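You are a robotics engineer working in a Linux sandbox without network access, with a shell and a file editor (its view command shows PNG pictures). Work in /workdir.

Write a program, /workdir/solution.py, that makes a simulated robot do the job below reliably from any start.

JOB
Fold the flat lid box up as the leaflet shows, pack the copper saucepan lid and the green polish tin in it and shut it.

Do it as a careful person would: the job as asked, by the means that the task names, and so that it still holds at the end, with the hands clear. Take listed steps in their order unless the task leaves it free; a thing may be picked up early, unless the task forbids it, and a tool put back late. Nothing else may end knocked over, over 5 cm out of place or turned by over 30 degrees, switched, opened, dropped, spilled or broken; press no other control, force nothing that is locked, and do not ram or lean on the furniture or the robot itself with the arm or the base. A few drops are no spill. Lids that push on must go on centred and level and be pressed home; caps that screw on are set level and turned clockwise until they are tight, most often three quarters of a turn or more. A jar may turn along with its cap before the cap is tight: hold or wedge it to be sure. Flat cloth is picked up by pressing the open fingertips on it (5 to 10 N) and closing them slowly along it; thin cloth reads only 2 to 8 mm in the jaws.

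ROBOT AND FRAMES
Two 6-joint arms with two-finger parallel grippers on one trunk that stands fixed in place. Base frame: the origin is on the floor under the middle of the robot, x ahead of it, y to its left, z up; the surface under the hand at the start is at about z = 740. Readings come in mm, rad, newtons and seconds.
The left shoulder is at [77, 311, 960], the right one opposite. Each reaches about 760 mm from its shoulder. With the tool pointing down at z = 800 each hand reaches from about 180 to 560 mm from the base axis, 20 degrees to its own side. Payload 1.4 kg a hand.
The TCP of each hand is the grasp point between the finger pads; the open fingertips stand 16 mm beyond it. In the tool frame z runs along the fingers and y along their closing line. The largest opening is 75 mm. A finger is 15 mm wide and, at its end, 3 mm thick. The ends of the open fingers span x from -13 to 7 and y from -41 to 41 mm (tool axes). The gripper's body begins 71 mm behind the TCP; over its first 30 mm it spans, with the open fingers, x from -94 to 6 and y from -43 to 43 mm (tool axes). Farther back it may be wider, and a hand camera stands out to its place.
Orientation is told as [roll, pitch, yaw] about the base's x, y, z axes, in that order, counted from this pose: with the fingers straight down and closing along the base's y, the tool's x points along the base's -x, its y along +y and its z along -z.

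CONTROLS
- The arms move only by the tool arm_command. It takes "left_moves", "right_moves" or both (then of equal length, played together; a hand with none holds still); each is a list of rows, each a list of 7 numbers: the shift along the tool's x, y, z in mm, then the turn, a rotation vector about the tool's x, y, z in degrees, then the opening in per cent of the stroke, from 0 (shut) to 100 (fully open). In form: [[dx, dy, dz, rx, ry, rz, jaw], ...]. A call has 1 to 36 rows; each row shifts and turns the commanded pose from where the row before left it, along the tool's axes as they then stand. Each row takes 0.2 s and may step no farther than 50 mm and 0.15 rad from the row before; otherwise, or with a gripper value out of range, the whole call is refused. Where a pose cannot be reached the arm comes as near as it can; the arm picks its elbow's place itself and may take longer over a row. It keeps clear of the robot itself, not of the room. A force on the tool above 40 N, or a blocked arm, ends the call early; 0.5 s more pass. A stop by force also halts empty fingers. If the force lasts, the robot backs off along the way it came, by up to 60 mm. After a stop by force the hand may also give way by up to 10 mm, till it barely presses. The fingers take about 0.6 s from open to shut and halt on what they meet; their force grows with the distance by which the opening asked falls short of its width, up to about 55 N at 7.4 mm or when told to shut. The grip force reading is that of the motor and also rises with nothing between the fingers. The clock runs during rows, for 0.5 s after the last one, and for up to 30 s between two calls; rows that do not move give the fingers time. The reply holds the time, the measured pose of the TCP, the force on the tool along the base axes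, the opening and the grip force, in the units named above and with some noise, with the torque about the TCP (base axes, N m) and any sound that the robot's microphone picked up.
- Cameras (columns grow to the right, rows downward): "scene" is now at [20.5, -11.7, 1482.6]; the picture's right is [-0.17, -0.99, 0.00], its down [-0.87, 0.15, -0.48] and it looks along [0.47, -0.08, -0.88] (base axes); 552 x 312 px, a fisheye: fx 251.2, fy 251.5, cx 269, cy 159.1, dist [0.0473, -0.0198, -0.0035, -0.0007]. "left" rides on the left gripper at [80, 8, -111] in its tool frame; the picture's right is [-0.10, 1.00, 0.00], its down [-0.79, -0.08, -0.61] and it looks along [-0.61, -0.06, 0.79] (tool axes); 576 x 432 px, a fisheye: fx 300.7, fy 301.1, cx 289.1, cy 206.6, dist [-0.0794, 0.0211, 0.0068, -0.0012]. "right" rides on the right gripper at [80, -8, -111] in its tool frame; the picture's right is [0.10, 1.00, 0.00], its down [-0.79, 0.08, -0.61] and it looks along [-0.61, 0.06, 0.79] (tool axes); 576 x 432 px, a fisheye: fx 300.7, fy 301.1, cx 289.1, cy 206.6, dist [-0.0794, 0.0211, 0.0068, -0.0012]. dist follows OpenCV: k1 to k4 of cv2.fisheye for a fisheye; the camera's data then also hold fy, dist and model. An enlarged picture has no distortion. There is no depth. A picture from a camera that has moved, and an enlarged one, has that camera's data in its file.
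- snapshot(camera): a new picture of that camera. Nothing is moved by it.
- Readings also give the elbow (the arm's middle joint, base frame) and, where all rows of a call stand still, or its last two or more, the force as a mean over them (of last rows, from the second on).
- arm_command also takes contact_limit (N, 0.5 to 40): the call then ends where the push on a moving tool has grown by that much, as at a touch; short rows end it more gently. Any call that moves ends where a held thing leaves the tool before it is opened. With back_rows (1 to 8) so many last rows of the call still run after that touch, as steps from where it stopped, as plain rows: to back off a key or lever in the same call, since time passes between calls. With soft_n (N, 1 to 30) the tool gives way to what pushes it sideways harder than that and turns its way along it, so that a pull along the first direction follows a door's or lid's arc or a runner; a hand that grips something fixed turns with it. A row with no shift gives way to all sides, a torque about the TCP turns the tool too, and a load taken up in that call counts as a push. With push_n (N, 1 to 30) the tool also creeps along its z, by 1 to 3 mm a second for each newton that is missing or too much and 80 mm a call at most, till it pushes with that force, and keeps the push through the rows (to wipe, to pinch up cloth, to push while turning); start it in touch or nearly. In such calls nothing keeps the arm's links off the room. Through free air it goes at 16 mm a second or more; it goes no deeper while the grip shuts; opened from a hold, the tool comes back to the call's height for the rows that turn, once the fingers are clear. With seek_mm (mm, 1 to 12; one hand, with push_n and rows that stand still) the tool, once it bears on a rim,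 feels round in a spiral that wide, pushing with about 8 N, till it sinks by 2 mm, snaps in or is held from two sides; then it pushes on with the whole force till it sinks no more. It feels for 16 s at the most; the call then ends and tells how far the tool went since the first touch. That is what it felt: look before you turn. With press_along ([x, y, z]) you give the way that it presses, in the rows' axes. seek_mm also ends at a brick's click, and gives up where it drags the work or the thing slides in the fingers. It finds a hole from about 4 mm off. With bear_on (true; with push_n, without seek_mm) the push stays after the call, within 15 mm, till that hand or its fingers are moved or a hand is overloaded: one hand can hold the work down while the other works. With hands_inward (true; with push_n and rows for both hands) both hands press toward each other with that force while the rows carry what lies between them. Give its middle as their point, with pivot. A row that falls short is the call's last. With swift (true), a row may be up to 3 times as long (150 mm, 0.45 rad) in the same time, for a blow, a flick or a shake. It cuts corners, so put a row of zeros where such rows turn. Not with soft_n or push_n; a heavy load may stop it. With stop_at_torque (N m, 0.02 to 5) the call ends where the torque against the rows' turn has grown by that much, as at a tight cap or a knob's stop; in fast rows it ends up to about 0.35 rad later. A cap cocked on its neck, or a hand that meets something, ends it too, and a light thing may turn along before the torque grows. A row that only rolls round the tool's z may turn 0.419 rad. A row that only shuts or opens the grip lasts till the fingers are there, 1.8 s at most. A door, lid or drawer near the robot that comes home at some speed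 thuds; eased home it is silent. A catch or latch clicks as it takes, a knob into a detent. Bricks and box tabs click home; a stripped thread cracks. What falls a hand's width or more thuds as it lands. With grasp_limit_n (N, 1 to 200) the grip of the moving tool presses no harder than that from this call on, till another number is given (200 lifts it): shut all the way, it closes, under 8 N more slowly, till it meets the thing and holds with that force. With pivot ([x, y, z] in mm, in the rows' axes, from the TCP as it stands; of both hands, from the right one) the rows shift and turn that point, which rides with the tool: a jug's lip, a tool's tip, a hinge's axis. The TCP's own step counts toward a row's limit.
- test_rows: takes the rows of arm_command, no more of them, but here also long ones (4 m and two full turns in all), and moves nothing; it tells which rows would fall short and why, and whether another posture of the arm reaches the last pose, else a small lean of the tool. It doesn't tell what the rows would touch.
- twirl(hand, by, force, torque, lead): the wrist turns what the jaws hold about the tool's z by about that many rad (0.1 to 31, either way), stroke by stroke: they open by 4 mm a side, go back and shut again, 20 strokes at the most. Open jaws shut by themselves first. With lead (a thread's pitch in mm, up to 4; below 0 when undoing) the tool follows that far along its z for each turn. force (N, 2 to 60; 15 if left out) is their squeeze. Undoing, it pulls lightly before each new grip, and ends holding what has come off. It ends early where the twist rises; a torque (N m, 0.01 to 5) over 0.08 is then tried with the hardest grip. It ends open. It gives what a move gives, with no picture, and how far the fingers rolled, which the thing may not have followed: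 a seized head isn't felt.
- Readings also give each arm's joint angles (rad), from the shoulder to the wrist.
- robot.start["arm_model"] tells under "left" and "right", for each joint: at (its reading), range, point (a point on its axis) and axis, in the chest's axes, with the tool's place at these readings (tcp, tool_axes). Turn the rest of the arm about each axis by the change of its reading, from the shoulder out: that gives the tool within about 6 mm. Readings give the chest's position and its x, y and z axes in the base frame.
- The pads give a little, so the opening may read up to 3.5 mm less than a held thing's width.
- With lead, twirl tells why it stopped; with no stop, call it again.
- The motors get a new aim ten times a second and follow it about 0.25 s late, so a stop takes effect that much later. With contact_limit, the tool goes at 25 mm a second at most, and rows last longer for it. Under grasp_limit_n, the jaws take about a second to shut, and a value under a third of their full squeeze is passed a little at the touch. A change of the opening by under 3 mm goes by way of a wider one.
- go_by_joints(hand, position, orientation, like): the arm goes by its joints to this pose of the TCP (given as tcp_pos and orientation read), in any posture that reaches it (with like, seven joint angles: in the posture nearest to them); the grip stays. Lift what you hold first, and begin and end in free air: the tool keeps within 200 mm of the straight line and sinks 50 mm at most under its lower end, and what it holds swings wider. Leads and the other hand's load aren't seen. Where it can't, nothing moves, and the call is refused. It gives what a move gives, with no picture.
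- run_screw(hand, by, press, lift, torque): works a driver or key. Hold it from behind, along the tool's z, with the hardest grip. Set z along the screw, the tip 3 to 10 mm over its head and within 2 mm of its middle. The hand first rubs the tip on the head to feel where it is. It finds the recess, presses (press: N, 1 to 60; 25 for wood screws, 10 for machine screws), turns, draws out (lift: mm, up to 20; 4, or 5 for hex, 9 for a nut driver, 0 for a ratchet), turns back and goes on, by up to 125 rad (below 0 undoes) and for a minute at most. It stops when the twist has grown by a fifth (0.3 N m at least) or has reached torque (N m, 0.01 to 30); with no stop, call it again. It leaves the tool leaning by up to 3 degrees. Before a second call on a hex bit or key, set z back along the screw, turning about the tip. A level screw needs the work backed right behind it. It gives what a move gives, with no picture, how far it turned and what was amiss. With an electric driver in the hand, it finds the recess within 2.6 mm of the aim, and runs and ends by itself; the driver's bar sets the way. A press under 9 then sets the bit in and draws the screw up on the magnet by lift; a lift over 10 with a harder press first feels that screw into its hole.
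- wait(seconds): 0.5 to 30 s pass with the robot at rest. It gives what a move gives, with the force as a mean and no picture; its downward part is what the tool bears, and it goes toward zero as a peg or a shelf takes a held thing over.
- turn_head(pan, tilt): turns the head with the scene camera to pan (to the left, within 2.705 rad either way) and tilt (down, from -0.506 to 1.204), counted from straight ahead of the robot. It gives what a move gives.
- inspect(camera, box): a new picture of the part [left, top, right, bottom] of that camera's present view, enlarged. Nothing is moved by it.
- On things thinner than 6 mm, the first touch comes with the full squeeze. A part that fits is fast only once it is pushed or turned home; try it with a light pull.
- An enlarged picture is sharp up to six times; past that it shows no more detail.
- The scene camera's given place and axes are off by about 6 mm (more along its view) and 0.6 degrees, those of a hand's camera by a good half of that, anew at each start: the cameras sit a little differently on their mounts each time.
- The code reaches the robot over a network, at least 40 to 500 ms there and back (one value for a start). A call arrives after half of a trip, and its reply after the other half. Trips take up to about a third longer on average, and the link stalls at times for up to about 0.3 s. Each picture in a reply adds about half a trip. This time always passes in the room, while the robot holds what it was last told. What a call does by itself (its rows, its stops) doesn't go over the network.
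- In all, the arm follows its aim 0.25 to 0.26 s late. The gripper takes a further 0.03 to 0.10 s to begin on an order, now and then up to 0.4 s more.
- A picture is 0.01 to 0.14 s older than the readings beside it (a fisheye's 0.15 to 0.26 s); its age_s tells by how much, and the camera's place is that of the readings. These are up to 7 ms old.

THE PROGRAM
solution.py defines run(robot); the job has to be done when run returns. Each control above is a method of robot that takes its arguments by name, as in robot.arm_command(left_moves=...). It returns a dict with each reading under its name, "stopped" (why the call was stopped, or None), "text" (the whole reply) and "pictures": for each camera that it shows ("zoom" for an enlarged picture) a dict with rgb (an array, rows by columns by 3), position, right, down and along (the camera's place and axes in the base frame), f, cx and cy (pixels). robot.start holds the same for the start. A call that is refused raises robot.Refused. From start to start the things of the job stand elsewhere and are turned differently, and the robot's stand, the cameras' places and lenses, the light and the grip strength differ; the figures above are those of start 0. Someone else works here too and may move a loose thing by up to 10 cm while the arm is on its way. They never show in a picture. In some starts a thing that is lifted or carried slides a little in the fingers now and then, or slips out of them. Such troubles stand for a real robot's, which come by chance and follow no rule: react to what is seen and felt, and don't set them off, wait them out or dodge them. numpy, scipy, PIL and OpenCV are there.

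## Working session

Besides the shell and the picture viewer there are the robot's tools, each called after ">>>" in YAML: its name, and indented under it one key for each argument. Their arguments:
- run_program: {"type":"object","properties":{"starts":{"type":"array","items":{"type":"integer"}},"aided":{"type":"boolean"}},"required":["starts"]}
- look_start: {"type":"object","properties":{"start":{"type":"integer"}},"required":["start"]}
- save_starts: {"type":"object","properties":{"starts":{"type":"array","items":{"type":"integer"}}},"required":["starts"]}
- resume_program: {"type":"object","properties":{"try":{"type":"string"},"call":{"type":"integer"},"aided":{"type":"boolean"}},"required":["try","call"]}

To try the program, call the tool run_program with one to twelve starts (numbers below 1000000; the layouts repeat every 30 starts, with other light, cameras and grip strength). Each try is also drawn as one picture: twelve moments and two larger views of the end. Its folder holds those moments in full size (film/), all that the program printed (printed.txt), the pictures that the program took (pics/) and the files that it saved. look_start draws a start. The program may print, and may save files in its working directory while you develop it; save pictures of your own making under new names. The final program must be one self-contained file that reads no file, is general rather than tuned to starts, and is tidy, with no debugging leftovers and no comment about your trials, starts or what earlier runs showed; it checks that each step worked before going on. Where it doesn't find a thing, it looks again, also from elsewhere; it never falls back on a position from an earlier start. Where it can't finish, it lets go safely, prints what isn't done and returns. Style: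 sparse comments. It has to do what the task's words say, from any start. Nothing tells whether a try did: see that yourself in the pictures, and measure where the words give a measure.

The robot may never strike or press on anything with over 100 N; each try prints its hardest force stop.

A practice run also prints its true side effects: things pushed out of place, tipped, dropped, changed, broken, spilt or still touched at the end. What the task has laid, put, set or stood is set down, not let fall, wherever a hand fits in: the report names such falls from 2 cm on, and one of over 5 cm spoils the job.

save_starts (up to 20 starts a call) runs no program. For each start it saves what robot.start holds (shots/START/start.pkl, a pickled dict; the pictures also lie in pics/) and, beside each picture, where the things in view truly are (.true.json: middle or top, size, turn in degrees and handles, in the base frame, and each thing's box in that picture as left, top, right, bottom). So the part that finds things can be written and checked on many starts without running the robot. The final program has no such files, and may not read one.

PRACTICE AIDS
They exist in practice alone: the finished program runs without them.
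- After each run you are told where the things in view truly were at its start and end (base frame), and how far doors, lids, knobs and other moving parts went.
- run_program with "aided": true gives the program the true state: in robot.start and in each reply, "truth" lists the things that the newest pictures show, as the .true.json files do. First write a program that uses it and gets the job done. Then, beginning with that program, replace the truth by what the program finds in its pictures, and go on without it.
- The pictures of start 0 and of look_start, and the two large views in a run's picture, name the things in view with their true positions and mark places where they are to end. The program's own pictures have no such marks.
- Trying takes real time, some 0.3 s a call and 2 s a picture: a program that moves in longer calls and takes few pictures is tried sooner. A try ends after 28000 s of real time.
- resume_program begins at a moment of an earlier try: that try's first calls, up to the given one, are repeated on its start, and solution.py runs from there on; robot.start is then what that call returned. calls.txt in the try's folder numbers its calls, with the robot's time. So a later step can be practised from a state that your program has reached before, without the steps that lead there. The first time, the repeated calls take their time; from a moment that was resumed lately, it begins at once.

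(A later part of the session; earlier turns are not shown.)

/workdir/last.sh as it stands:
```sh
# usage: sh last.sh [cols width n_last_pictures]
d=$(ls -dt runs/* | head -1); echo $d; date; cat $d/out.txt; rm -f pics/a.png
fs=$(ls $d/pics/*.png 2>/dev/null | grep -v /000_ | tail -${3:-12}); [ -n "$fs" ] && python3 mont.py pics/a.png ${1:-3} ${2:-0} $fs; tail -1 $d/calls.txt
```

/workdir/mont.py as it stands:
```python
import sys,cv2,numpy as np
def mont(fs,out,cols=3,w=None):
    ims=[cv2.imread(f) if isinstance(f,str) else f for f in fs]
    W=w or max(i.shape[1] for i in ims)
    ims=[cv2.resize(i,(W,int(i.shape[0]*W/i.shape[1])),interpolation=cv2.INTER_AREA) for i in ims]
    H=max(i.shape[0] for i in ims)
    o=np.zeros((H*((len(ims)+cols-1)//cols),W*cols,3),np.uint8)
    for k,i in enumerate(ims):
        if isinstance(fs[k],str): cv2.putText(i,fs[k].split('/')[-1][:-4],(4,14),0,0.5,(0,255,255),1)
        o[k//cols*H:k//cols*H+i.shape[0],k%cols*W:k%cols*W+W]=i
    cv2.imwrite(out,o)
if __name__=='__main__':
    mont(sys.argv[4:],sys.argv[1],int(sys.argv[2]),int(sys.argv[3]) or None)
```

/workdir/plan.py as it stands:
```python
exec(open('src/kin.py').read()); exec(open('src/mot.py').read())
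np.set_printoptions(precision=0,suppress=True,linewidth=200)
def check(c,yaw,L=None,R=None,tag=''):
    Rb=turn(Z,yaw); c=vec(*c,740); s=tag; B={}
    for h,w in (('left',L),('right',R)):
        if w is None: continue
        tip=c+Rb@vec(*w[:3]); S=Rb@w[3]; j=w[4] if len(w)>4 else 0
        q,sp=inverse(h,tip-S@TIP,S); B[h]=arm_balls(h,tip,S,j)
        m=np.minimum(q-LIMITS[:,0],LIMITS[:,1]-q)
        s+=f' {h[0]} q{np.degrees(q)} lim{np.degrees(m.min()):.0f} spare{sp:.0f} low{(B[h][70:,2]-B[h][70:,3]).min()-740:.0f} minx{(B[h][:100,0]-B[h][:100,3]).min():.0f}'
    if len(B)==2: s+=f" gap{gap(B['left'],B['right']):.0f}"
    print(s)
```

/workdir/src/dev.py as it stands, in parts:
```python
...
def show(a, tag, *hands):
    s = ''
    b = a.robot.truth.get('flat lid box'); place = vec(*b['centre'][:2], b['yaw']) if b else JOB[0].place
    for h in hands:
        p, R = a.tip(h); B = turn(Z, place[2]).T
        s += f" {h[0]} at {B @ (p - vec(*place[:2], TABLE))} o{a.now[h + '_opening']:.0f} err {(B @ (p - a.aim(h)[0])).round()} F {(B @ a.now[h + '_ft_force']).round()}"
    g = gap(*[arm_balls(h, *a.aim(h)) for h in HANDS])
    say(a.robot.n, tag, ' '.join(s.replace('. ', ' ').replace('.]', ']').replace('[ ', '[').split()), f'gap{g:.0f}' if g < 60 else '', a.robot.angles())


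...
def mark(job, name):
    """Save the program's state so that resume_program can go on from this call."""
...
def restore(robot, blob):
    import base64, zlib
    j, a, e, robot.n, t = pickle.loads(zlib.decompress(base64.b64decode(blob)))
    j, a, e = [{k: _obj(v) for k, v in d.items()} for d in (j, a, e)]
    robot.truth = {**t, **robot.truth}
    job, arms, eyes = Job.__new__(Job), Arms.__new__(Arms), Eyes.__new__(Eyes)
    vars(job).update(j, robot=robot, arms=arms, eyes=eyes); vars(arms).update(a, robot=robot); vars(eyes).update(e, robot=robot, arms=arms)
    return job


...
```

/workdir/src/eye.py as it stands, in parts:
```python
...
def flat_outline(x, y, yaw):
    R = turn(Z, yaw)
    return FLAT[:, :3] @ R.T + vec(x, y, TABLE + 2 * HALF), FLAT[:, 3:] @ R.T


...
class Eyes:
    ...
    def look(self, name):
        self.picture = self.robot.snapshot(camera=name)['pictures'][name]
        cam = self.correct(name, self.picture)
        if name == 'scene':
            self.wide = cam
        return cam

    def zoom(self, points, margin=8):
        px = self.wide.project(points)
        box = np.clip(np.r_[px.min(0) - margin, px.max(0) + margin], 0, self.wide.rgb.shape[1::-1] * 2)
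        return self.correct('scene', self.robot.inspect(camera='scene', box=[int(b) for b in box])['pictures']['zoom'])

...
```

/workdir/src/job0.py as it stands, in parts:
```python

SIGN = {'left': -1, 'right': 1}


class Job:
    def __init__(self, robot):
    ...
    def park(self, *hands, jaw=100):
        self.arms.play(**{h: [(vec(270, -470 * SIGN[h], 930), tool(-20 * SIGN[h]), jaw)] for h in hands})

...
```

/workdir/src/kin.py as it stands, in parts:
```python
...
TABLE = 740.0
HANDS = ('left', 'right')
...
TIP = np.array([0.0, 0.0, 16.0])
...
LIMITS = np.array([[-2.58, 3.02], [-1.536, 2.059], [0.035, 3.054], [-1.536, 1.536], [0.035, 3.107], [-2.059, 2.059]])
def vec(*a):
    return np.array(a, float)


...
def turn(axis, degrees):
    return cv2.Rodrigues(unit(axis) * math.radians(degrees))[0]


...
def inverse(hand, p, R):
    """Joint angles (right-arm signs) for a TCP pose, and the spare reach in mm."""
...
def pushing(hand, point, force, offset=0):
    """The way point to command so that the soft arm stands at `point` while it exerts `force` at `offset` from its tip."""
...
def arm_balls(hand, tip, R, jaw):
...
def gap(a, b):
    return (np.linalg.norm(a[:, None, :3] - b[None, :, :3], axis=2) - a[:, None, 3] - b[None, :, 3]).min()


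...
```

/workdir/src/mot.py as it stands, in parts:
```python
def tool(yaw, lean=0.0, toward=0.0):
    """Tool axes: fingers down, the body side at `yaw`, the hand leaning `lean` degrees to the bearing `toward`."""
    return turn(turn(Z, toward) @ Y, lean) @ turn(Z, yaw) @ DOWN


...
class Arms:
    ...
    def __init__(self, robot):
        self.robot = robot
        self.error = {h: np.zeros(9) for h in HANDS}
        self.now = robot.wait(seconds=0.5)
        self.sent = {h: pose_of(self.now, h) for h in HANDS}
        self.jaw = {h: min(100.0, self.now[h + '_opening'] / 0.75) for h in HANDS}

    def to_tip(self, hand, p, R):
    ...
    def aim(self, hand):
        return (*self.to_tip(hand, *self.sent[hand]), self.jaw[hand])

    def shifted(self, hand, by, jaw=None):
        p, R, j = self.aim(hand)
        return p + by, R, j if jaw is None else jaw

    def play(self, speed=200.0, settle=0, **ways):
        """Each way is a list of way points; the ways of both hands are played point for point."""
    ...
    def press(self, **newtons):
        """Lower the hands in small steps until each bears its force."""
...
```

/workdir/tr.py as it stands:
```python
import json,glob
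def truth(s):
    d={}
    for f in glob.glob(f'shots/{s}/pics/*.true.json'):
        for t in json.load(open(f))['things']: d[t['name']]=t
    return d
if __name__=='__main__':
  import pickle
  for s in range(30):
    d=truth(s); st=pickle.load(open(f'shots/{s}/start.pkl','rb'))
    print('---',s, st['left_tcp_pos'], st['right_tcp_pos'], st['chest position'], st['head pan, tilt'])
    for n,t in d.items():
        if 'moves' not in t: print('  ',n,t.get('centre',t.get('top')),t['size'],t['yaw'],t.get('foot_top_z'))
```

```bash
cd /workdir && sh last.sh
```

```text
runs/031_start1
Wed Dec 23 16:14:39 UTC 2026
33 ('ff', 74.6, 0.0, -2.2) r at [126.7 -32.7 0.5] o75 err [-2 -3 12] F [1 4 18]  | 333,-13,0 y-8 t0 
33 ('down -0.0', 74.6, 0.0, -2.2) r at [126.7 -32.7 0.5] o75 err [-2 -3 12] F [1 4 18]  | 333,-13,0 y-8 t0 
34 ('grip', 65.7, 10.6, -2.4) r at [123.9 -31.9 0.5] o66 err [0 -3 12] F [3 5 19]  | 335,-14,0 y-8 t0 
35 ('rolled', 65.0, 7.4, 8.9) r at [120.6 -30.1 7.7] o65 err [7 1 12] F [4 3 19]  | 335,-14,0 y-8 t0 S+=14
36 ('rolled', 50.8, 0.1, 10.6) r at [126.1 -32.9 7 ] o51 err [6 0 12] F [1 2 20]  | 331,-12,1 y-8 t0 
37 ('rolled', 50.5, 0.0, 20.7) r at [124.1 -33 11.7] o50 err [11 2 15] F [-4 -0 20]  | 331,-12,1 y-8 t0 
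38 ('rolled', 50.2, 0.0, 30.5) r at [121.3 -33.1 15.6] o50 err [15 2 19] F [-3 3 21]  | 331,-12,1 y-8 t0 
39 ('rolled', 50.2, 0.0, 40.5) r at [118.8 -33.3 19.2] o50 err [16 2 24] F [-7 1 24]  | 331,-12,1 y-8 t0 
40 ('wait', 50.2, 0.0, 40.5) r at [118.8 -33.3 19.2] o50 err [16 2 24] F [-7 1 24]  | 331,-12,1 y-8 t0 
41 ('up', 74.9, 0.0, -2.3) r at [126.4 -31.9 78.2] o75 err [-3 -1 -3] F [-1 0 -3]  | 330,-12,1 y-8 t0 
== MARK end call 41 time 72.8 | 330,-12,1 y-8 t0 
real time 16.27182674407959 calls 41
41 72.8 s arm_command
```

```bash
cd /workdir && cat > f1.py <<'E'
exec(open('plan.py').read())
from tr import truth
def margin(h,tip,R,jaw):
    q,sp=inverse(h,tip-R@TIP,R)
    m=np.degrees(np.minimum(q-LIMITS[:,0],LIMITS[:,1]-q).min())
    B=arm_balls(h,tip,R,jaw)[:104]
    body=(np.hypot(np.maximum(B[:,0]-145,0),np.maximum(B[:,2]-893,0))-B[:,3]).min()
    return min(sp,2*m,body-15)
def side(c,yaw,h,s,V,lean,roll=45):
    Rb=turn(Z,yaw); c=vec(*c,740); sg=1 if h=='right' else -1
    axes=tool(90*sg,lean,-90*sg); out=s*X; m=1e9
    for r,w,N in ((-3,75,0),(-3,75,15),(roll-10,55,15),(0,3,0),(roll,3,0)):
        S=turn(np.cross(out,Z),r); p=vec(157*s,V,3 if w>5 else 18)-(68.5 if w>70 else 56)*out+S@out*w/2
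        P=pushing(h,(c+Rb@p,Rb@S@axes,w/0.75),-N*Z,-Rb@S@out*w/2)
        m=min(m,margin(h,*P))
    return m
if __name__=='__main__':
  for s in range(30):
    b=truth(s)['flat lid box']; o=f"{s} {b['centre'][:2]} {b['yaw']}"
    for sd in (1,-1):
        for h in HANDS:
            m,V=max((side(b['centre'][:2],b['yaw'],h,sd,V,3),V) for V in (-60,-30,0,30,60))
            o+=f" | {sd}{h[0]} {m:.0f}@{V}"
    print(o)
E
python3 f1.py
```

```text
0 [452.0, -106.0] 11.0 | 1l -95@60 | 1r -33@-60 | -1l -59@60 | -1r -23@-60
1 [333.0, -13.0] -8.0 | 1l 21@60 | 1r 63@-60 | -1l -26@60 | -1r -15@60
2 [457.0, -174.0] 34.0 | 1l -85@60 | 1r -5@60 | -1l -66@60 | -1r -7@60
3 [491.0, 97.0] -1.0 | 1l -63@60 | 1r -142@-60 | -1l -53@-30 | -1r -97@-60
4 [435.0, 12.0] 16.0 | 1l -13@60 | 1r -74@-60 | -1l 2@60 | -1r -54@30
5 [399.0, 105.0] 27.0 | 1l 72@60 | 1r -115@-60 | -1l 40@30 | -1r -59@-60
6 [364.0, -111.0] 8.0 | 1l -34@60 | 1r 54@-60 | -1l -21@60 | -1r 3@-60
7 [410.0, 31.0] -24.0 | 1l -39@60 | 1r 8@-60 | -1l -28@60 | -1r 28@-60
8 [476.0, 86.0] -11.0 | 1l -62@60 | 1r -104@-60 | -1l -56@-60 | -1r -66@-60
9 [509.0, 12.0] 28.0 | 1l -57@60 | 1r -148@-60 | -1l -28@60 | -1r -89@-60
10 [429.0, 107.0] -27.0 | 1l -21@30 | 1r -41@-60 | -1l -16@30 | -1r -15@-60
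11 [431.0, 17.0] -10.0 | 1l -49@60 | 1r -33@-60 | -1l -39@60 | -1r -19@-60
12 [491.0, 71.0] -1.0 | 1l -71@60 | 1r -128@-60 | -1l -54@0 | -1r -82@-60
13 [326.0, -13.0] 14.0 | 1l 67@60 | 1r 32@-60 | -1l -12@-60 | -1r -27@-30
14 [363.0, 100.0] 7.0 | 1l 70@60 | 1r -55@-60 | -1l 12@-60 | -1r -42@-30
15 [471.0, -157.0] -17.0 | 1l -190@60 | 1r -6@-60 | -1l -139@60 | -1r -2@-60
16 [449.0, -150.0] 28.0 | 1l -79@60 | 1r -19@30 | -1l -56@60 | -1r -15@30
17 [412.0, -109.0] 16.0 | 1l -53@60 | 1r 1@-60 | -1l -22@60 | -1r -3@-60
18 [479.0, 108.0] 6.0 | 1l -39@60 | 1r -150@-60 | -1l -27@60 | -1r -102@-60
19 [504.0, -27.0] 33.0 | 1l -55@60 | 1r -126@-30 | -1l -27@60 | -1r -66@-30
20 [486.0, 41.0] 18.0 | 1l -46@60 | 1r -135@-60 | -1l -39@30 | -1r -79@-60
21 [379.0, -1.0] -12.0 | 1l -16@60 | 1r 25@-60 | -1l -10@60 | -1r 16@-30
22 [360.0, 1.0] 5.0 | 1l 28@60 | 1r 10@-60 | -1l 1@0 | -1r -0@-60
23 [483.0, 128.0] -11.0 | 1l -56@60 | 1r -133@-60 | -1l -48@60 | -1r -97@-60
24 [505.0, -10.0] 29.0 | 1l -59@60 | 1r -134@-60 | -1l -27@60 | -1r -75@-60
25 [478.0, -24.0] 7.0 | 1l -84@60 | 1r -84@-60 | -1l -45@60 | -1r -54@0
26 [456.0, -29.0] -6.0 | 1l -88@60 | 1r -43@-60 | -1l -51@30 | -1r -33@-60
27 [475.0, -92.0] 33.0 | 1l -58@60 | 1r -66@30 | -1l -34@60 | -1r -62@60
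28 [505.0, -107.0] 21.0 | 1l -119@60 | 1r -89@-60 | -1l -87@60 | -1r -61@60
29 [417.0, -74.0] -6.0 | 1l -80@60 | 1r 10@-60 | -1l -49@60 | -1r 7@-60
```

```bash
cd /workdir && cat ortho.py && python3 ortho.py 1 2 3 6 9 15 18 23 && python3 -c "
import cv2; print(cv2.imread('pics/b.png').shape)
from tr import truth
for s in range(30):
    d=truth(s); l=d.get('leaflet')
    if l: print(s,l['centre'],l['size'],l['yaw'],end=' | ')
print(set(n for s in range(30) for n in truth(s) if 'box' not in n))"
```

```text
import sys,pickle
for f in ('kin','mot','vis','eye'): exec(open(f'src/{f}.py').read())
ims=[]
for s in map(int,sys.argv[1:]):
    st=pickle.load(open(f'shots/{s}/start.pkl','rb')); cam=Camera(st['pictures']['scene'])
    gx,gy=np.meshgrid(np.arange(900,100,-3.5),np.arange(750,-650,-3.5),indexing='ij')
    im=sample(cam.rgb,cam.project(np.stack([gx,gy,0*gx+TABLE],-1))).copy()
    for p in flat_outline(390,-20,-5)[0]: im[int((900-p[0])/3.5),int((750-p[1])/3.5)]=(255,0,0)
    cv2.putText(im,str(s),(5,20),0,0.7,(255,255,0),2); ims.append(im)
cv2.imwrite('pics/b.png',np.vstack([np.hstack(ims[i:i+4]) for i in range(0,len(ims),4)])[...,::-1])
(458, 1600, 3)
{'green polish tin', 'copper saucepan lid'}
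```

View /workdir/pics/b.png

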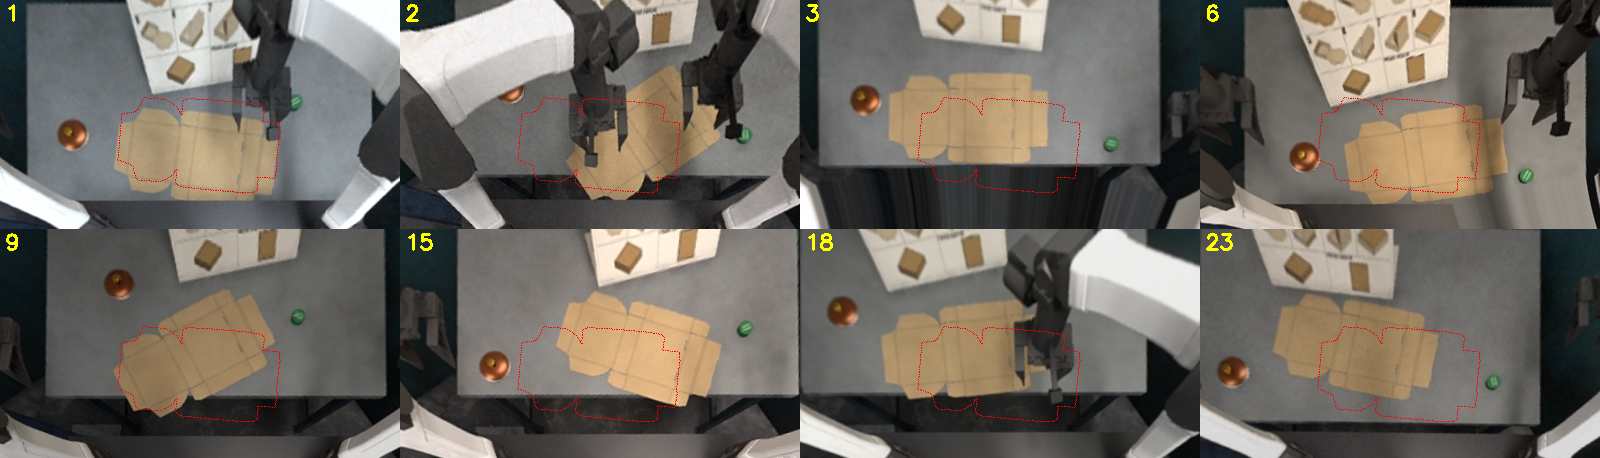

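```bash
cd /workdir && cat > mk.sh <<'E'
# usage: sh mk.sh [runs/X/state_Y.pkl ...]   (the state whose joint angles match is restored)
cat src/kin.py src/dev.py src/mot.py src/vis.py src/eye.py src/ways.py src/job0.py src/job1.py exp.py > solution.py
[ -n "$1" ] && python3 -c "
import zlib,base64,sys
print('STATE =',[base64.b64encode(zlib.compress(open(f,'rb').read())).decode() for f in sys.argv[1:]])" "$@" >> solution.py
python3 -m py_compile solution.py
E
cat > last.sh <<'E'
# usage: sh last.sh [n_runs]
for d in $(ls -d runs/* | tail -${1:-1}); do echo $d; cat $d/out.txt; done; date
E
python3 - <<'E'
s=open('src/dev.py').read()
s=s.replace('''    j, a, e, robot.n, t = pickle.loads(zlib.decompress(base64.b64decode(blob)))
''','''    now = robot.wait(seconds=0.5)
    j, a, e, robot.n, t = min((pickle.loads(zlib.decompress(base64.b64decode(b))) for b in blob), key=lambda s: sum(abs(vec(*s[1]['now'][h + '_joint angles']) - now[h + '_joint angles']).sum() for h in HANDS))
    robot.n += 1
''')
open('src/dev.py','w').write(s)
s=open('src/job0.py').read()
s=s.replace("SIGN = {'left': -1, 'right': 1}\n\n\n","")
open('src/job0.py','w').write(s)
E
cat > src/ways.py <<'E'


SIGN = {'left': -1, 'right': 1}
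OTHER = {'left': 'right', 'right': 'left'}


def sin(degrees):
    return math.sin(math.radians(degrees))


def cos(degrees):
    return math.cos(math.radians(degrees))


# Way points in the frame of the box: (tip, axes, opening in mm[, force[, its offset from the tip]]).
def pinch_point(edge, out, axes, roll, width=75, lift=0, press=0, opening=75):
    S = turn(np.cross(out, Z), roll)
    inner = vec(*edge, 3 + lift + 3 * sin(roll)) - min(68.5, width) * out
    return inner + S @ out * width / 2, S @ axes, opening, -press * Z - 3 * (roll > 0) * out, -S @ out * width / 2


def stroke_point(s, v, axes, angle, opening=75, radius=55.5, lift=0, push=0):
    S = turn(Y, 3 * s)
    outer = vec(s * (101.5 + radius * cos(angle)), v, 1.5 + radius * sin(angle) + lift)
    up = min(4, angle / 8) * (push > 0)
    return outer - S @ X * s * opening / 2, S @ axes, opening, vec(-s * (push * cos(angle) + up * sin(angle)), 0, up * cos(angle)), S @ X * s * opening / 2
E
cat > src/job1.py <<'E'

    def world(self, hand, tip, axes, opening, force=0 * Z, offset=0 * Z):
        R = turn(Z, self.place[2])
        return pushing(hand, (vec(*self.place[:2], TABLE) + R @ tip, R @ axes, opening / 0.75), R @ force, R @ offset)

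    def go(self, **ways):
        self.arms.play(**{k: [self.world(k, *p) for p in way] if k in HANDS else way for k, way in ways.items()})
        show(self.arms, '', *[h for h in HANDS if h in ways])

    def opening(self, hand):
        return self.arms.now[hand + '_opening']

    def hold(self, hand, u, v, axes, newtons=15):
        self.go(**{hand: [(vec(u, v, w), axes, 0) for w in (100, 20, 11, 6, 3)] + [(vec(u, v, 3), axes, 0, -Z * newtons * k) for k in (0.3, 0.6, 0.9)]})
        self.arms.press(**{hand: newtons})
        self.held = self.world(hand, vec(u, v, 3), axes, 0)

    def release(self, hand):
        p, R, j = self.held
        self.arms.play(**{hand: [(p + 3 * Z, R, j), (p + 100 * Z, R, j)]})

    def true_place(self):
        c = self.robot.truth['flat lid box']; self.place = vec(*c['centre'][:2], c['yaw'])

    def prise(self, hand, edge, out, axes, rolls):
        """Pinch a flat edge against a fingertip that presses the card down, and roll it up off the table."""
        a = self.arms

        def point(*how, **more):
            return pinch_point(edge, out, axes, *how, **more)
        self.go(**{hand: [point(-3, lift=w) for w in (80, 20, 10, 5, 1)] + [point(-3, press=n) for n in (5, 10, 15)]})
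        before = a.aim(hand)[0][2]
        a.press(**{hand: 18})
        sunk = a.aim(hand)[0][2] - before
        for roll in rolls:
            self.go(settle=1, grasp_limit_n=13, **{hand: [point(-3, 70, sunk, 15, 0)]})
            width = self.opening(hand)
            self.go(**{hand: [point(r, width, sunk, 15, 0) for r in np.linspace(0, roll, 8)]})
            self.go(settle=8, **{hand: [point(roll, width, sunk, 15, 0)]})
            self.go(**{hand: [point(roll, 75, sunk, 10), point(-3, 75, 1), point(-3, 75, sunk, 8), point(-3, 75, sunk, 15)]})
        self.go(grasp_limit_n=200, **{hand: [point(-3, lift=3), point(-3, lift=80)]})

    def fold_side(self, s, hand):
        g = SIGN[hand]
        self.prise(hand, (157 * s, -45 * g), s * X, tool(90 * g, 4, -90 * g), (14, 18))
        self.true_place()

        def point(*how, **more):
            return stroke_point(s, -55 * g, tool(90 * g, 12, -90 * g), *how, **more)
        self.go(**{hand: [point(0, radius=64, lift=80)]})
        self.hold(OTHER[hand], -20 * s, 65 * g, tool(-80 * g, 25, 90 * g))
        self.go(**{hand: [point(0, radius=64, lift=w) for w in (20, 8, 3, 1)] + [point(0, lift=1), point(0, lift=1, push=6)]})
        self.go(**{hand: [point(t, push=7) for t in (4, 8, 14, 20, 28, 35)]})
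        self.go(**{hand: [point(50, 60, 54, push=5), point(70, 40, 50, push=1), point(90, 22, 46)]})
        self.go(settle=18, **{hand: [point(t, 22, 44, 1.5) for t in (105, 120, 135, 142)]})
        self.go(**{hand: [point(90, 22, 48), point(65, 22, 62), point(65, 22, 62, 45)]})
        self.release(OTHER[hand])
        self.park(OTHER[hand])
E
cat > exp.py <<'E'


def go(job, a, robot):
    for s in (1, -1):
        job.true_place()
        job.fold_side(s, 'right')
        mark(job, f'side{s}')
    job.park('right')
    robot.snapshot(camera='scene')
E
sed -i "s/o{a.now\[h + '_opening'\]:.0f} err/o{a.now[h + '_opening']:.1f} g{a.now[h + '_gripper_force']:.0f} err/" src/dev.py
sh mk.sh runs/012_start*/state_cal.pkl
```

```text
(no output)
```

>>> resume_program:
  try: "012_start21"
  call: 32
  aided: true

```text
start 21: the program ran to its end; ended at 140 s after 43 calls; force stops 0; side effects: none; picture: runs/032_start21/film.png
truly, at the start (base frame, mm): flat lid box middle [379.0, -1.0, 741.0], turned -12.0 degrees; copper saucepan lid middle [353.0, 476.0, 755.0], turned -112.0 degrees; flat lid box inside top [380.0, 1.0, 743.0], turned -12.0 degrees; green polish tin middle [512.0, -229.0, 749.0], turned -179.0 degrees; flat lid box inner wall middle [344.0, -173.0, 741.0], turned to -0.0 degrees (shut 90.0, open 0.0); flat lid box wall top middle [350.0, -143.0, 741.0], turned to -0.0 degrees (shut 90.0, open 0.0); flat lid box left lid wing middle [309.0, 245.0, 741.0], turned to 0.0 degrees (shut 90.0, open 0.0); flat lid box lid flap middle [445.0, 320.0, 741.0], turned to 0.0 degrees (shut 90.0, open 0.0); flat lid box front wall middle [357.0, -113.0, 741.0], turned to -0.0 degrees (shut 90.0, open 0.0); flat lid box left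 front ear middle [230.0, -85.0, 741.0], turned to -0.0 degrees (shut 90.0, open 0.0); flat lid box right front ear middle [483.0, -137.0, 741.0], turned to -0.0 degrees (shut 90.0, open 0.0); flat lid box lid middle [424.0, 218.0, 741.0], turned to 0.0 degrees (shut 90.0, open 0.0); flat lid box left back ear middle [276.0, 135.0, 741.0], turned to 0.0 degrees (shut 90.0, open 0.0)
truly, at the end (base frame, mm): flat lid box middle [400.0, -11.0, 741.0], turned -8.0 degrees; copper saucepan lid middle [353.0, 476.0, 755.0], turned -112.0 degrees; flat lid box inside top [400.0, -9.0, 743.0], turned -8.0 degrees; green polish tin middle [512.0, -229.0, 749.0], turned -179.0 degrees; flat lid box lid flap middle [445.0, 314.0, 742.0], turned to 0.0 degrees (shut 90.0, open 0.0); flat lid box left lid wing middle [314.0, 230.0, 742.0], turned to 0.0 degrees (shut 90.0, open 0.0); flat lid box inner wall middle [376.0, -185.0, 742.0], turned to 0.0 degrees (shut 90.0, open 0.0); flat lid box lid middle [431.0, 210.0, 742.0], turned to -0.2 degrees (shut 90.0, open 0.0); flat lid box wall top middle [380.0, -155.0, 742.0], turned to 0.0 degrees (shut 90.0, open 0.0); flat lid box left back ear middle [298.0, 117.0, 763.0], turned to 0.2 degrees (shut 90.0, open 0.0); flat lid box left front ear middle [268.0, -106.0, 763.0], turned to 0.1 degrees (shut 90.0, open 0.0); flat lid box front wall middle [385.0, -124.0, 742.0], turned to 0.1 degrees (shut 90.0, open 0.0); flat lid box right front ear middle [501.0, -138.0, 764.0], turned to 0.0 degrees (shut 90.0, open 0.0); flat lid box right lid wing middle [548.0, 198.0, 742.0], turned to 0.1 degrees (shut 90.0, open 0.0); flat lid box back wall middle [416.0, 102.0, 742.0], turned to 0.1 degrees (shut 90.0, open 0.0)
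truly, parts that move: flat lid box inner wall turns from 90 (shut) to 0 (open) degrees: -0 at the start, -0 to -0 on the way, 0 at the end; flat lid box wall top turns from 90 (shut) to 0 (open) degrees: -0 at the start, -0 to -0 on the way, 0 at the end; flat lid box left lid wing turns from 90 (shut) to 0 (open) degrees: 0 at the start, 0 to 0 on the way, 0 at the end; flat lid box lid flap turns from 90 (shut) to 0 (open) degrees: 0 at the start, 0 to 0 on the way, 0 at the end; flat lid box front wall turns from 90 (shut) to 0 (open) degrees: -0 at the start, -0 to 0.2 on the way, 0.1 at the end; flat lid box left front ear turns from 90 (shut) to 0 (open) degrees: -0 at the start, -0 to 0.1 on the way, 0.1 at the end; flat lid box right front ear turns from 90 (shut) to 0 (open) degrees: -0 at the start, -0 to -0 on the way, 0 at the end; flat lid box lid turns from 90 (shut) to 0 (open) degrees: 0 at the start, -0.2 to 0 on the way, -0.2 at the end
```

```bash
cd /workdir && sh last.sh
```

```text
runs/032_start21
34  r at [126 -45.6 -0.3] o74.6 g0 err [-3 -1 13] F [-4 -2 17]  | 379,-1,0 y-12 t0 
37  r at [122.2 -47.3 -1.3] o66.4 g10 err [0 -1 14] F [1 3 20]  | 382,-2,0 y-11 t0 
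38  r at [115.4 -45.9 7.6] o65.2 g12 err [20 4 17] F [3 1 21]  | 382,-2,0 y-11 t0 S+=20
39  r at [116.3 -44.9 8.3] o65.0 g12 err [21 5 18] F [2 -0 21]  | 382,-2,0 y-11 t0 S+=20
40  r at [127.2 -47.2 -1.3] o74.9 g0 err [2 -0 14] F [-4 -2 20]  | 382,-2,0 y-11 t0 S+=5
41  r at [121.4 -45.6 -0.9] o65.0 g14 err [1 0 15] F [1 1 19]  | 383,-3,0 y-11 t0 S+=5
42  r at [115.2 -45.5 9.8] o62.5 g8 err [23 4 19] F [3 0 22]  | 383,-3,0 y-11 t0 S+=30
43  r at [115.2 -45.5 9.8] o62.4 g9 err [23 4 19] F [3 1 21]  | 383,-3,0 y-11 t0 S+=30
44  r at [127.1 -45.4 -0.6] o74.8 g0 err [3 1 15] F [4 3 20]  | 383,-3,0 y-11 t0 S+=11
45  r at [122.6 -44.6 79.9] o75.0 g0 err [2 1 -1] F [-7 -6 0]  | 383,-3,0 y-11 t0 S+=11
46  r at [129.3 -53.5 83 ] o75.0 g0 err [1 1 -0] F [4 3 1]  | 383,-3,0 y-11 t0 S+=11
47  l at [-20.6 66.8 4.1] o0.0 g42 err [7 -9 11] F [-0 1 23] gap43 | 383,-3,0 y-11 t0 S+=11
48  r at [115.5 -53.3 4.1] o75.0 g0 err [21 3 1] F [10 3 3] gap37 | 383,-3,0 y-11 t0 S+=11
49  r at [100.7 -51.7 33.5] o75.0 g0 err [19 1 -3] F [10 4 -3] gap32 | 382,-3,0 y-12 t0 S+=43
50  r at [103.5 -52 47.3] o22.6 g1 err [10 1 -1] F [11 4 -3] gap31 | 381,-3,0 y-12 t0 S+=74
51  r at [82.1 -48.1 32 ] o22.7 g2 err [23 6 1] F [7 0 2] gap22 | 381,-3,0 y-12 t0 S+=98
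52  r at [119.2 -52.5 99.1] o22.3 g0 err [-0 0 -4] F [-0 0 -2] gap40 | 381,-3,0 y-12 t0 S+=54
== MARK side1 call 54 time 91.5 | 381,-3,0 y-12 t0 S+=54
55  r at [-127.3 -44.4 1.2] o74.6 g0 err [12 3 8] F [-2 0 22]  | 381,-3,0 y-12 t0 S+=54
56  r at [-123.7 -44.4 1.2] o69.4 g15 err [12 3 8] F [-4 1 22]  | 380,-3,0 y-12 t0 S+=54
57  r at [-119.3 -45.3 11.5] o68.2 g8 err [-8 -2 9] F [-5 -2 17]  | 380,-3,0 y-12 t0 S-=22 S+=54
58  r at [-120.6 -45.6 11.3] o65.0 g8 err [-10 -2 8] F [-2 3 17]  | 380,-3,0 y-12 t0 S-=22 S+=54
59  r at [-130.8 -45.1 1.8] o74.6 g0 err [8 2 9] F [-2 -0 24]  | 381,-3,0 y-12 t0 S-=6 S+=54
60  r at [-125.3 -44.7 1.5] o65.4 g14 err [10 3 8] F [-3 -0 22]  | 380,-3,0 y-12 t0 S-=7 S+=54
61  r at [-126.5 -46.2 12.6] o53.9 g1 err [-14 -3 9] F [-3 0 11]  | 384,-4,0 y-12 t0 S-=26 S+=54
62  r at [-128.5 -44.2 12.4] o51.1 g15 err [-14 -3 9] F [-4 -3 13]  | 385,-4,0 y-11 t0 S-=24 S+=54
63  r at [-144 -43.4 2.4] o74.6 g0 err [5 -1 9] F [-6 1 26]  | 389,-7,1 y-11 t0 S-=8 S+=54
64  r at [-138 -40.9 79.1] o75.0 g0 err [-1 -0 -2] F [1 3 -2]  | 391,-7,1 y-11 t0 S-=8 S+=54
65  r at [-128 -55.5 83.5] o75.0 g0 err [0 -0 0] F [2 5 -2]  | 391,-7,1 y-11 t0 S-=8 S+=54
66  l at [19.4 66.6 4.1] o0.0 g42 err [8 -9 13] F [2 -0 20] gap50 | 391,-7,0 y-11 t0 S-=8 S+=54
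67  r at [-117.4 -55.8 5.3] o75.0 g0 err [-18 -4 -3] F [-8 -4 2] gap35 | 392,-8,0 y-11 t0 S-=8 S+=54
68  r at [-105.2 -57.3 35.4] o75.0 g0 err [-18 -9 -7] F [-6 -5 -3] gap36 | 395,-9,1 y-10 t0 S-=40 S+=54
69  r at [-114.7 -55 46.1] o22.2 g1 err [-12 -8 -2] F [-5 -5 1] gap39 | 400,-11,0 y-8 t0 S-=65 S+=54
70  r at [-88.3 -54.8 29.7] o22.3 g2 err [-20 -6 -1] F [-7 -2 5] gap20 | 400,-11,0 y-8 t0 S-=95 S+=54
71  r at [-128.5 -47.1 100.2] o21.8 g0 err [0 -1 -3] F [-0 1 -2] gap44 | 400,-11,0 y-8 t0 S-=52 S+=54
== MARK side-1 call 73 time 136.3 | 400,-11,0 y-8 t0 S-=52 S+=54
== MARK end call 75 time 139.5 | 400,-11,0 y-8 t0 
real time 65.0377357006073 calls 75
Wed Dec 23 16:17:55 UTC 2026
```

```bash
cd /workdir && cat > src/ways.py <<'E'


SIGN = {'left': -1, 'right': 1}
OTHER = {'left': 'right', 'right': 'left'}


def sin(degrees):
    return math.sin(math.radians(degrees))


def cos(degrees):
    return math.cos(math.radians(degrees))


def frame(x, z):
    return np.column_stack([x, np.cross(z, x), z])


# Way points in the frame of the box: (tip, axes, opening in mm[, force[, its offset from the tip]]).
def in_room(place, hand, tip, axes, opening, force=None, offset=0 * Z):
    R = turn(Z, place[2])
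    point = vec(*place[:2], TABLE) + R @ tip, R @ axes, opening / 0.75
    return point if force is None else pushing(hand, point, R @ force, R @ offset)


def ease(points):
    """How far (about mm) the hands stay from the ends of their reach, the trunk and each other."""
    room, balls = [], []
    for hand, (tip, axes, jaw) in points.items():
        q, spare = inverse(hand, tip - axes @ TIP, axes)
        balls.append(arm_balls(hand, tip, axes, jaw))
        near = balls[-1][:104]
        trunk = np.hypot(np.maximum(near[:, 0] - 145, 0), np.maximum(near[:, 2] - 893, 0)) - near[:, 3]
        room += [spare, 120 * np.minimum(q - LIMITS[:, 0], LIMITS[:, 1] - q).min(), trunk.min() - 15]
    return min(room + [gap(*balls) - 10] if len(balls) > 1 else room)


def pinch_point(edge, out, axes, roll, width=75, lift=0, press=0, opening=75):
    S = turn(np.cross(out, Z), roll)
    inner = vec(*edge, 3 + lift + 3 * sin(roll)) - min(68.5, width) * out
    return inner + S @ out * width / 2, S @ axes, opening, -press * Z - 2 * (roll > 0) * out, -S @ out * width / 2


def stroke_point(s, v, axes, angle, opening=75, radius=55.5, lift=0, push=0, bend=0):
    S, along, across = turn(Y, 3 * s), vec(s * cos(angle), 0, sin(angle)), vec(-s * sin(angle), 0, cos(angle))
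    half = S @ X * s * opening / 2
    return vec(s * 101.5, v, 1.5 + lift) + radius * along - half, S @ axes, opening, bend * across - push * along, half


def ear_point(s, t, body, angle, opening=0, side=85, lift=0):
    up, inward = vec(s * cos(side), 0, sin(side)), vec(-s * sin(side), 0, cos(side))
    along = t * cos(angle) * Y + sin(angle) * inward
    return vec(s * 101.5, t * 83.3, 1.5 + lift) + 35 * up + 37 * along, turn(Y, s * (side - 85)) @ frame(-body * along, -up), opening
E
cat > plan.py <<'E'
for f in ('kin','mot','vis','ways'): exec(open(f'src/{f}.py').read())
np.set_printoptions(precision=0,suppress=True,linewidth=200)
def E(place,**p): return ease({h:in_room(vec(*place),h,*w) for h,w in p.items()})
def check(place,tag='',**p):
    s=tag; B={}
    for h,w in p.items():
        tip,S,j=in_room(vec(*place),h,*w)
        q,sp=inverse(h,tip-S@TIP,S); B[h]=arm_balls(h,tip,S,j)
        m=np.minimum(q-LIMITS[:,0],LIMITS[:,1]-q)
        s+=f' {h[0]} q{np.degrees(q)} lim{np.degrees(m.min()):.0f} spare{sp:.0f} low{(B[h][70:,2]-B[h][70:,3]).min()-740:.0f} minx{(B[h][:100,0]-B[h][:100,3]).min():.0f}'
    if len(B)==2: s+=f" gap{gap(B['left'],B['right']):.0f}"
    print(s.replace('. ',' '),f'ease{E(place,**p):.0f}')
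def table(f,xs=(350,380,410,440),ys=(100,50,0,-50,-100),yaws=(-20,-10,0,10,20)):
    print('  x   '+' | '.join(f'yaw{a:4d} y={ys[0]}..{ys[-1]}'.ljust(4*len(ys)+0) for a in yaws))
    for x in xs: print(x,' ',' | '.join(''.join(f'{max(-99,f((x,y,a))):4.0f}' for y in ys) for a in yaws))
E
cat > f2.py <<'E'
exec(open('plan.py').read())
import itertools
for s in (1,-1):
    print('pair front',s)
    def f(pl,v=0):
        best=[]
        for hf,bf,bb in itertools.product(HANDS,(1,-1),(1,-1)):
            best.append((min(E(pl,**{hf:ear_point(s,-1,bf,a),OTHER[hf]:ear_point(-s,1,bb,a)}) for a in (22,80,138)),hf,bf,bb))
        if v: print(max(best))
        return max(best)[0]
    table(f); f((380,0,0),1)
E
time python3 f2.py
```

```text
pair front 1
  x   yaw -20 y=100..-100  | yaw -10 y=100..-100  | yaw   0 y=100..-100  | yaw  10 y=100..-100  | yaw  20 y=100..-100 
350    -12 -10  -8  -5  -3 |   -9  -5  -1   3   6 |   -1   4   5   5  -1 |  -23  -5  -5 -22 -34 |  -45 -23 -42 -52 -45
380    -12 -11  -9  -7  -5 |  -10  -7  -3   0   3 |  -23   1   6  10   8 |  -47 -19   4 -12 -25 |  -68 -39 -32 -46 -54
410    -11 -11 -10  -8  -6 |  -22  -8  -5  -2   1 |  -47 -22   1   7  10 |  -71 -44 -21  -4 -17 |  -80 -64 -39 -37 -49
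440    -22 -12 -11 -10  -8 |  -47 -23  -7  -4  -1 |  -72 -48 -27  -9   4 |  -84 -70 -47 -29 -16 |  -73 -75 -66 -45 -41
(np.float64(5.71762387475259), 'right', -1, 1)
pair front -1
  x   yaw -20 y=100..-100  | yaw -10 y=100..-100  | yaw   0 y=100..-100  | yaw  10 y=100..-100  | yaw  20 y=100..-100 
350    -45 -52 -42 -23 -45 |  -34 -22  -5  -5 -23 |   -1   5   5   4  -1 |    6   3  -1  -5  -9 |   -3  -5  -8 -10 -12
380    -54 -46 -32 -39 -68 |  -25 -12   4 -19 -47 |    8  10   6   1 -23 |    3   0  -3  -7 -10 |   -5  -7  -9 -11 -12
410    -49 -37 -39 -64 -80 |  -17  -4 -21 -44 -71 |   10   7   1 -22 -47 |    1  -2  -5  -8 -22 |   -6  -8 -10 -11 -11
440    -41 -45 -66 -75 -73 |  -16 -29 -47 -70 -84 |    4  -9 -27 -48 -72 |   -1  -4  -7 -23 -47 |   -8 -10 -11 -12 -22
(np.float64(5.71762387475259), 'right', 1, -1)
real	0m6.105s
user	0m6.067s
sys	0m0.103s
```

```bash
cd /workdir && python3 - <<'E'
s=open('src/ways.py').read()
s=s[:s.index('def ear_point')]+'''def ear_point(s, t, axes, angle, radius=42, lift=0, bend=0):
    along, across = vec(-s * sin(angle), t * cos(angle), 0), vec(-s * cos(angle), -t * sin(angle), 0)
    return vec(s * 106, t * 83.3, 24 + lift) + radius * along - 7 * across, axes, 0, bend * across


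def wall_point(u, angle, radius, lean, lift=0, push=0, bend=0):
    """The lower, open finger under the front wall."""
    axes = tool(0, lean, -90)
    half = -37.5 * axes[:, 1]
    return vec(u, -86.6 - radius * cos(angle), 2.5 + lift + radius * sin(angle)) - half, axes, 75, vec(0, push + bend * sin(angle), bend * cos(angle)), half


def roll_point(u, angle, lean, opening=0, radius=38, bend=0):
    """The finger nearer the box on the inner wall, which is turned over by `angle`."""
    axes, along, across = tool(0, lean, -90), vec(0, sin(angle), cos(angle)), vec(0, cos(angle), -sin(angle))
    half = opening / 2 * axes[:, 1]
    return vec(u, -86.6 + 6.7 * sin(angle / 2), 56.6 + 6.7 * cos(angle / 2)) + radius * along - 1.4 * across - half, axes, opening, bend * across, half
'''
open('src/ways.py','w').write(s)
s=open('src/job1.py').read()
a=s.index('    def world'); b=s.index('    def opening')
s=s[:a]+'''    def go(self, **ways):
        self.arms.play(**{k: [in_room(self.place, k, *p) for p in way] if k in HANDS else way for k, way in ways.items()})
        show(self.arms, '', *[h for h in HANDS if h in ways])

    def trim(self, hand, point, times=2, settle=0):
        """Make up for what the soft arm has given way."""
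        for _ in range(times):
            miss = in_room(self.place, hand, *point[:3])[0] - self.arms.tip(hand)[0]
            self.arms.play(speed=50, settle=settle, **{hand: [self.arms.shifted(hand, np.clip(miss, (-10, -10, -4), 10))]})
            show(self.arms, 'trim', hand)

'''+s[b:]
s=s.replace("self.world(hand, ","in_room(self.place, hand, ")
s=s[:s.index('        self.go(**{hand: [point(0, radius=64, lift=w)')]+'''        self.go(**{hand: [point(0, radius=64, lift=w) for w in (20, 8, 3, 1)] + [point(0, lift=0), point(0, lift=0, push=5)]})
        self.go(**{hand: [point(t, push=5.5, bend=t / 10) for t in (4, 8, 14, 20, 28, 35)]
                   + [point(50, 60, 54, push=3, bend=3.5), point(70, 40, 50, bend=4), point(90, 22, 46, bend=4.5)]})
        self.go(**{hand: [point(t, 22, 43, 1.5, bend=t / 22) for t in (105, 120, 135)]})
        self.trim(hand, point(140, 22, 42, 1.5), 3, 4)
        self.go(**{hand: [point(90, 22, 48), point(65, 22, 62), point(65, 22, 62, 45)]})
        self.release(OTHER[hand])
        self.park(OTHER[hand])

    def fold_ears(self, t, hand):
        self.park(OTHER[hand])
        axes = tool(0, 25, 90 * t)
        self.go(**{hand: [ear_point(1, t, axes, -35, 50, 70)]})
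        self.hold(OTHER[hand], 0, -45 * t, tool(90 * t, 25, -90 * t))
        for s in (1, -1):
            def point(*how, **more):
                return ear_point(s, t, axes, *how, **more)
            self.go(speed=120, **{hand: [point(-35, 50, 70), point(-35, 50)] + [point(a, bend=a / 70) for a in (0, 25, 50, 75, 100, 120, 135)]})
            self.trim(hand, point(143), 2, 7)
            self.go(**{hand: [point(100), point(60), point(60, lift=70)]})
        self.release(OTHER[hand])

    def raise_front(self, u=0):
        hand = 'right'
        self.park('left')
        self.prise(hand, (u, -202.3), -Y, tool(0), (16, 24))
        self.true_place()
        self.go(**{hand: [wall_point(u, 0, 128, 50, 40)]})
        self.hold('left', 0, 30, tool(-90, 40, 90))
        self.go(**{hand: [wall_point(u, 0, 128, 50, w) for w in (15, 6, 2, 0)] + [wall_point(u, 0, r, 50, 0, 1) for r in (120, 112, 104)]})
        self.go(speed=80, **{hand: [wall_point(u, a, r, lean, 0, 1, b) for a, r, lean, b in ((8, 96, 50, 1), (18, 80, 50, 2), (30, 60, 50, 3), (42, 48, 45, 3.5))]})
        self.go(speed=80, **{hand: [wall_point(u, a, 47, lean, 0, 0, b) for a, lean, b in ((60, 35, 4), (75, 25, 4.5), (90, 15, 5))]})
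        self.trim(hand, wall_point(u, 90, 47, 15), 2, 5)
        self.go(**{hand: [wall_point(u, 65, 55, 25), wall_point(u, 45, 70, 35), wall_point(u, 50, 135, 35)]})

    def roll_front(self, u=0):
        hand = 'right'
        self.go(**{hand: [(vec(u, -200, 110), tool(0, 35, -90), 0), (vec(u, -195, 65), tool(0, 35, -90), 0)]})
        self.go(speed=80, **{hand: [(vec(u, -150, 68), tool(0, 35, -90), 0), (vec(u, -120, 85), tool(0, 30, -90), 0), roll_point(u, 0, 25, 0, 32, 2)]})
        self.go(speed=80, **{hand: [roll_point(u, a, 25 - a / 8, 0, 34, 2 + a / 35) for a in (25, 50, 75)]})
        self.trim(hand, roll_point(u, 75, 15, 0, 34), 1)
        self.robot.snapshot(camera='right')
        self.go(speed=50, **{hand: [roll_point(u, 75, 15 * (1 - k), 75 * k, 34, 4) for k in (0.2, 0.4, 0.6, 0.8, 1)]})
        self.go(speed=50, **{hand: [roll_point(u, a, 0, 75, 36, 4.5) for a in (90, 105, 120)]})
        self.trim(hand, roll_point(u, 125, 0, 75, 38), 1)
        self.robot.snapshot(camera='right')
        self.release('left')
        mark(self, 'straddle')
        for o, w in ((55, 30), (35, 24), (20, 22), (0, 22)):
            self.go(speed=30, **{hand: [(vec(u, -83.2, w), tool(0), o)]})
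        self.robot.snapshot(camera='right')
        self.go(**{hand: [(vec(u, -83.2, 22), tool(0), 50)]})
        self.go(**{hand: [(vec(u, -83.2, 110), tool(0), 75)]})
'''
open('src/job1.py','w').write(s)
E
cat > exp.py <<'E'


def go(job, a, robot):
    for s in (1, -1):
        job.true_place()
        job.fold_side(s, 'right')
    mark(job, 'sides')
    for t, h in ((-1, 'right'), (1, 'left')):
        job.true_place()
        job.fold_ears(t, h)
    job.park(*HANDS)
    job.eyes.look('scene'); job.eyes.zoom(flat_outline(*job.place)[0])
    mark(job, 'ears')
E
sh mk.sh runs/012_start*/state_cal.pkl
```

```text
(no output)
```

>>> resume_program:
  try: "012_start21"
  call: 32
  aided: true

```text
start 21: the program ran to its end; ended at 161 s after 53 calls; force stops 1, the hardest at 40 N; side effects: lid box is still touched; lid box left front ear is still touched; picture: runs/033_start21/film.png
truly, at the start (base frame, mm): flat lid box middle [379.0, -1.0, 741.0], turned -12.0 degrees; copper saucepan lid middle [353.0, 476.0, 755.0], turned -112.0 degrees; flat lid box inside top [380.0, 1.0, 743.0], turned -12.0 degrees; green polish tin middle [512.0, -229.0, 749.0], turned -179.0 degrees; flat lid box inner wall middle [344.0, -173.0, 741.0], turned to -0.0 degrees (shut 90.0, open 0.0); flat lid box wall top middle [350.0, -143.0, 741.0], turned to -0.0 degrees (shut 90.0, open 0.0); flat lid box left lid wing middle [309.0, 245.0, 741.0], turned to 0.0 degrees (shut 90.0, open 0.0); flat lid box lid flap middle [445.0, 320.0, 741.0], turned to 0.0 degrees (shut 90.0, open 0.0); flat lid box front wall middle [357.0, -113.0, 741.0], turned to -0.0 degrees (shut 90.0, open 0.0); flat lid box left front ear middle [230.0, -85.0, 741.0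], turned to -0.0 degrees (shut 90.0, open 0.0); flat lid box right front ear middle [483.0, -137.0, 741.0], turned to -0.0 degrees (shut 90.0, open 0.0); flat lid box lid middle [424.0, 218.0, 741.0], turned to 0.0 degrees (shut 90.0, open 0.0); flat lid box left back ear middle [276.0, 135.0, 741.0], turned to 0.0 degrees (shut 90.0, open 0.0)
truly, at the end (base frame, mm): flat lid box middle [394.0, -8.0, 742.0], turned -8.0 degrees; copper saucepan lid middle [353.0, 476.0, 755.0], turned -112.0 degrees; flat lid box inside top [394.0, -6.0, 743.0], turned -8.0 degrees; green polish tin middle [512.0, -229.0, 749.0], turned -179.0 degrees; flat lid box left front ear middle [286.0, -106.0, 768.0], turned to 7.9 degrees (shut 90.0, open 0.0); flat lid box back wall middle [410.0, 105.0, 742.0], turned to -0.1 degrees (shut 90.0, open 0.0); flat lid box left side middle [298.0, 6.0, 769.0], turned to 100.5 degrees (shut 90.0, open 0.0); flat lid box left back ear middle [314.0, 117.0, 769.0], turned to -0.9 degrees (shut 90.0, open 0.0); flat lid box front wall middle [377.0, -121.0, 742.0], turned to 0.1 degrees (shut 90.0, open 0.0); flat lid box wall top middle [373.0, -152.0, 742.0], turned to 1.3 degrees (shut 90.0, open 0.0); flat lid box right side middle [507.0, -24.0, 766.0], turned to 61.8 degrees (shut 90.0, open 0.0); flat lid box right back ear middle [523.0, 87.0, 766.0], turned to -0.9 degrees (shut 90.0, open 0.0); flat lid box inner wall middle [369.0, -182.0, 742.0], turned to 0.0 degrees (shut 90.0, open 0.0); flat lid box right front ear middle [469.0, -106.0, 780.0], turned to 83.6 degrees (shut 90.0, open 0.0); flat lid box lid middle [425.0, 213.0, 741.0], turned to 0.1 degrees (shut 90.0, open 0.0); flat lid box right lid wing middle [543.0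, 200.0, 742.0], turned to 0.1 degrees (shut 90.0, open 0.0)
truly, parts that move: flat lid box inner wall turns from 90 (shut) to 0 (open) degrees: -0 at the start, -0 to -0 on the way, 0 at the end; flat lid box wall top turns from 90 (shut) to 0 (open) degrees: -0 at the start, -0 to 1.3 on the way, 1.3 at the end; flat lid box left lid wing turns from 90 (shut) to 0 (open) degrees: 0 at the start, 0 to 0.1 on the way, 0.1 at the end; flat lid box lid flap turns from 90 (shut) to 0 (open) degrees: 0 at the start, 0 to 0 on the way, 0 at the end; flat lid box front wall turns from 90 (shut) to 0 (open) degrees: -0 at the start, -0 to 0.1 on the way, 0.1 at the end; flat lid box left front ear turns from 90 (shut) to 0 (open) degrees: -0 at the start, -0.9 to 7.9 on the way, 7.9 at the end; flat lid box right front ear turns from 90 (shut) to 0 (open) degrees: -0 at the start, -1 to 146.6 on the way, 83.6 at the end; flat lid box lid turns from 90 (shut) to 0 (open) degrees: 0 at the start, -0.2 to 0.1 on the way, 0.1 at the end
```

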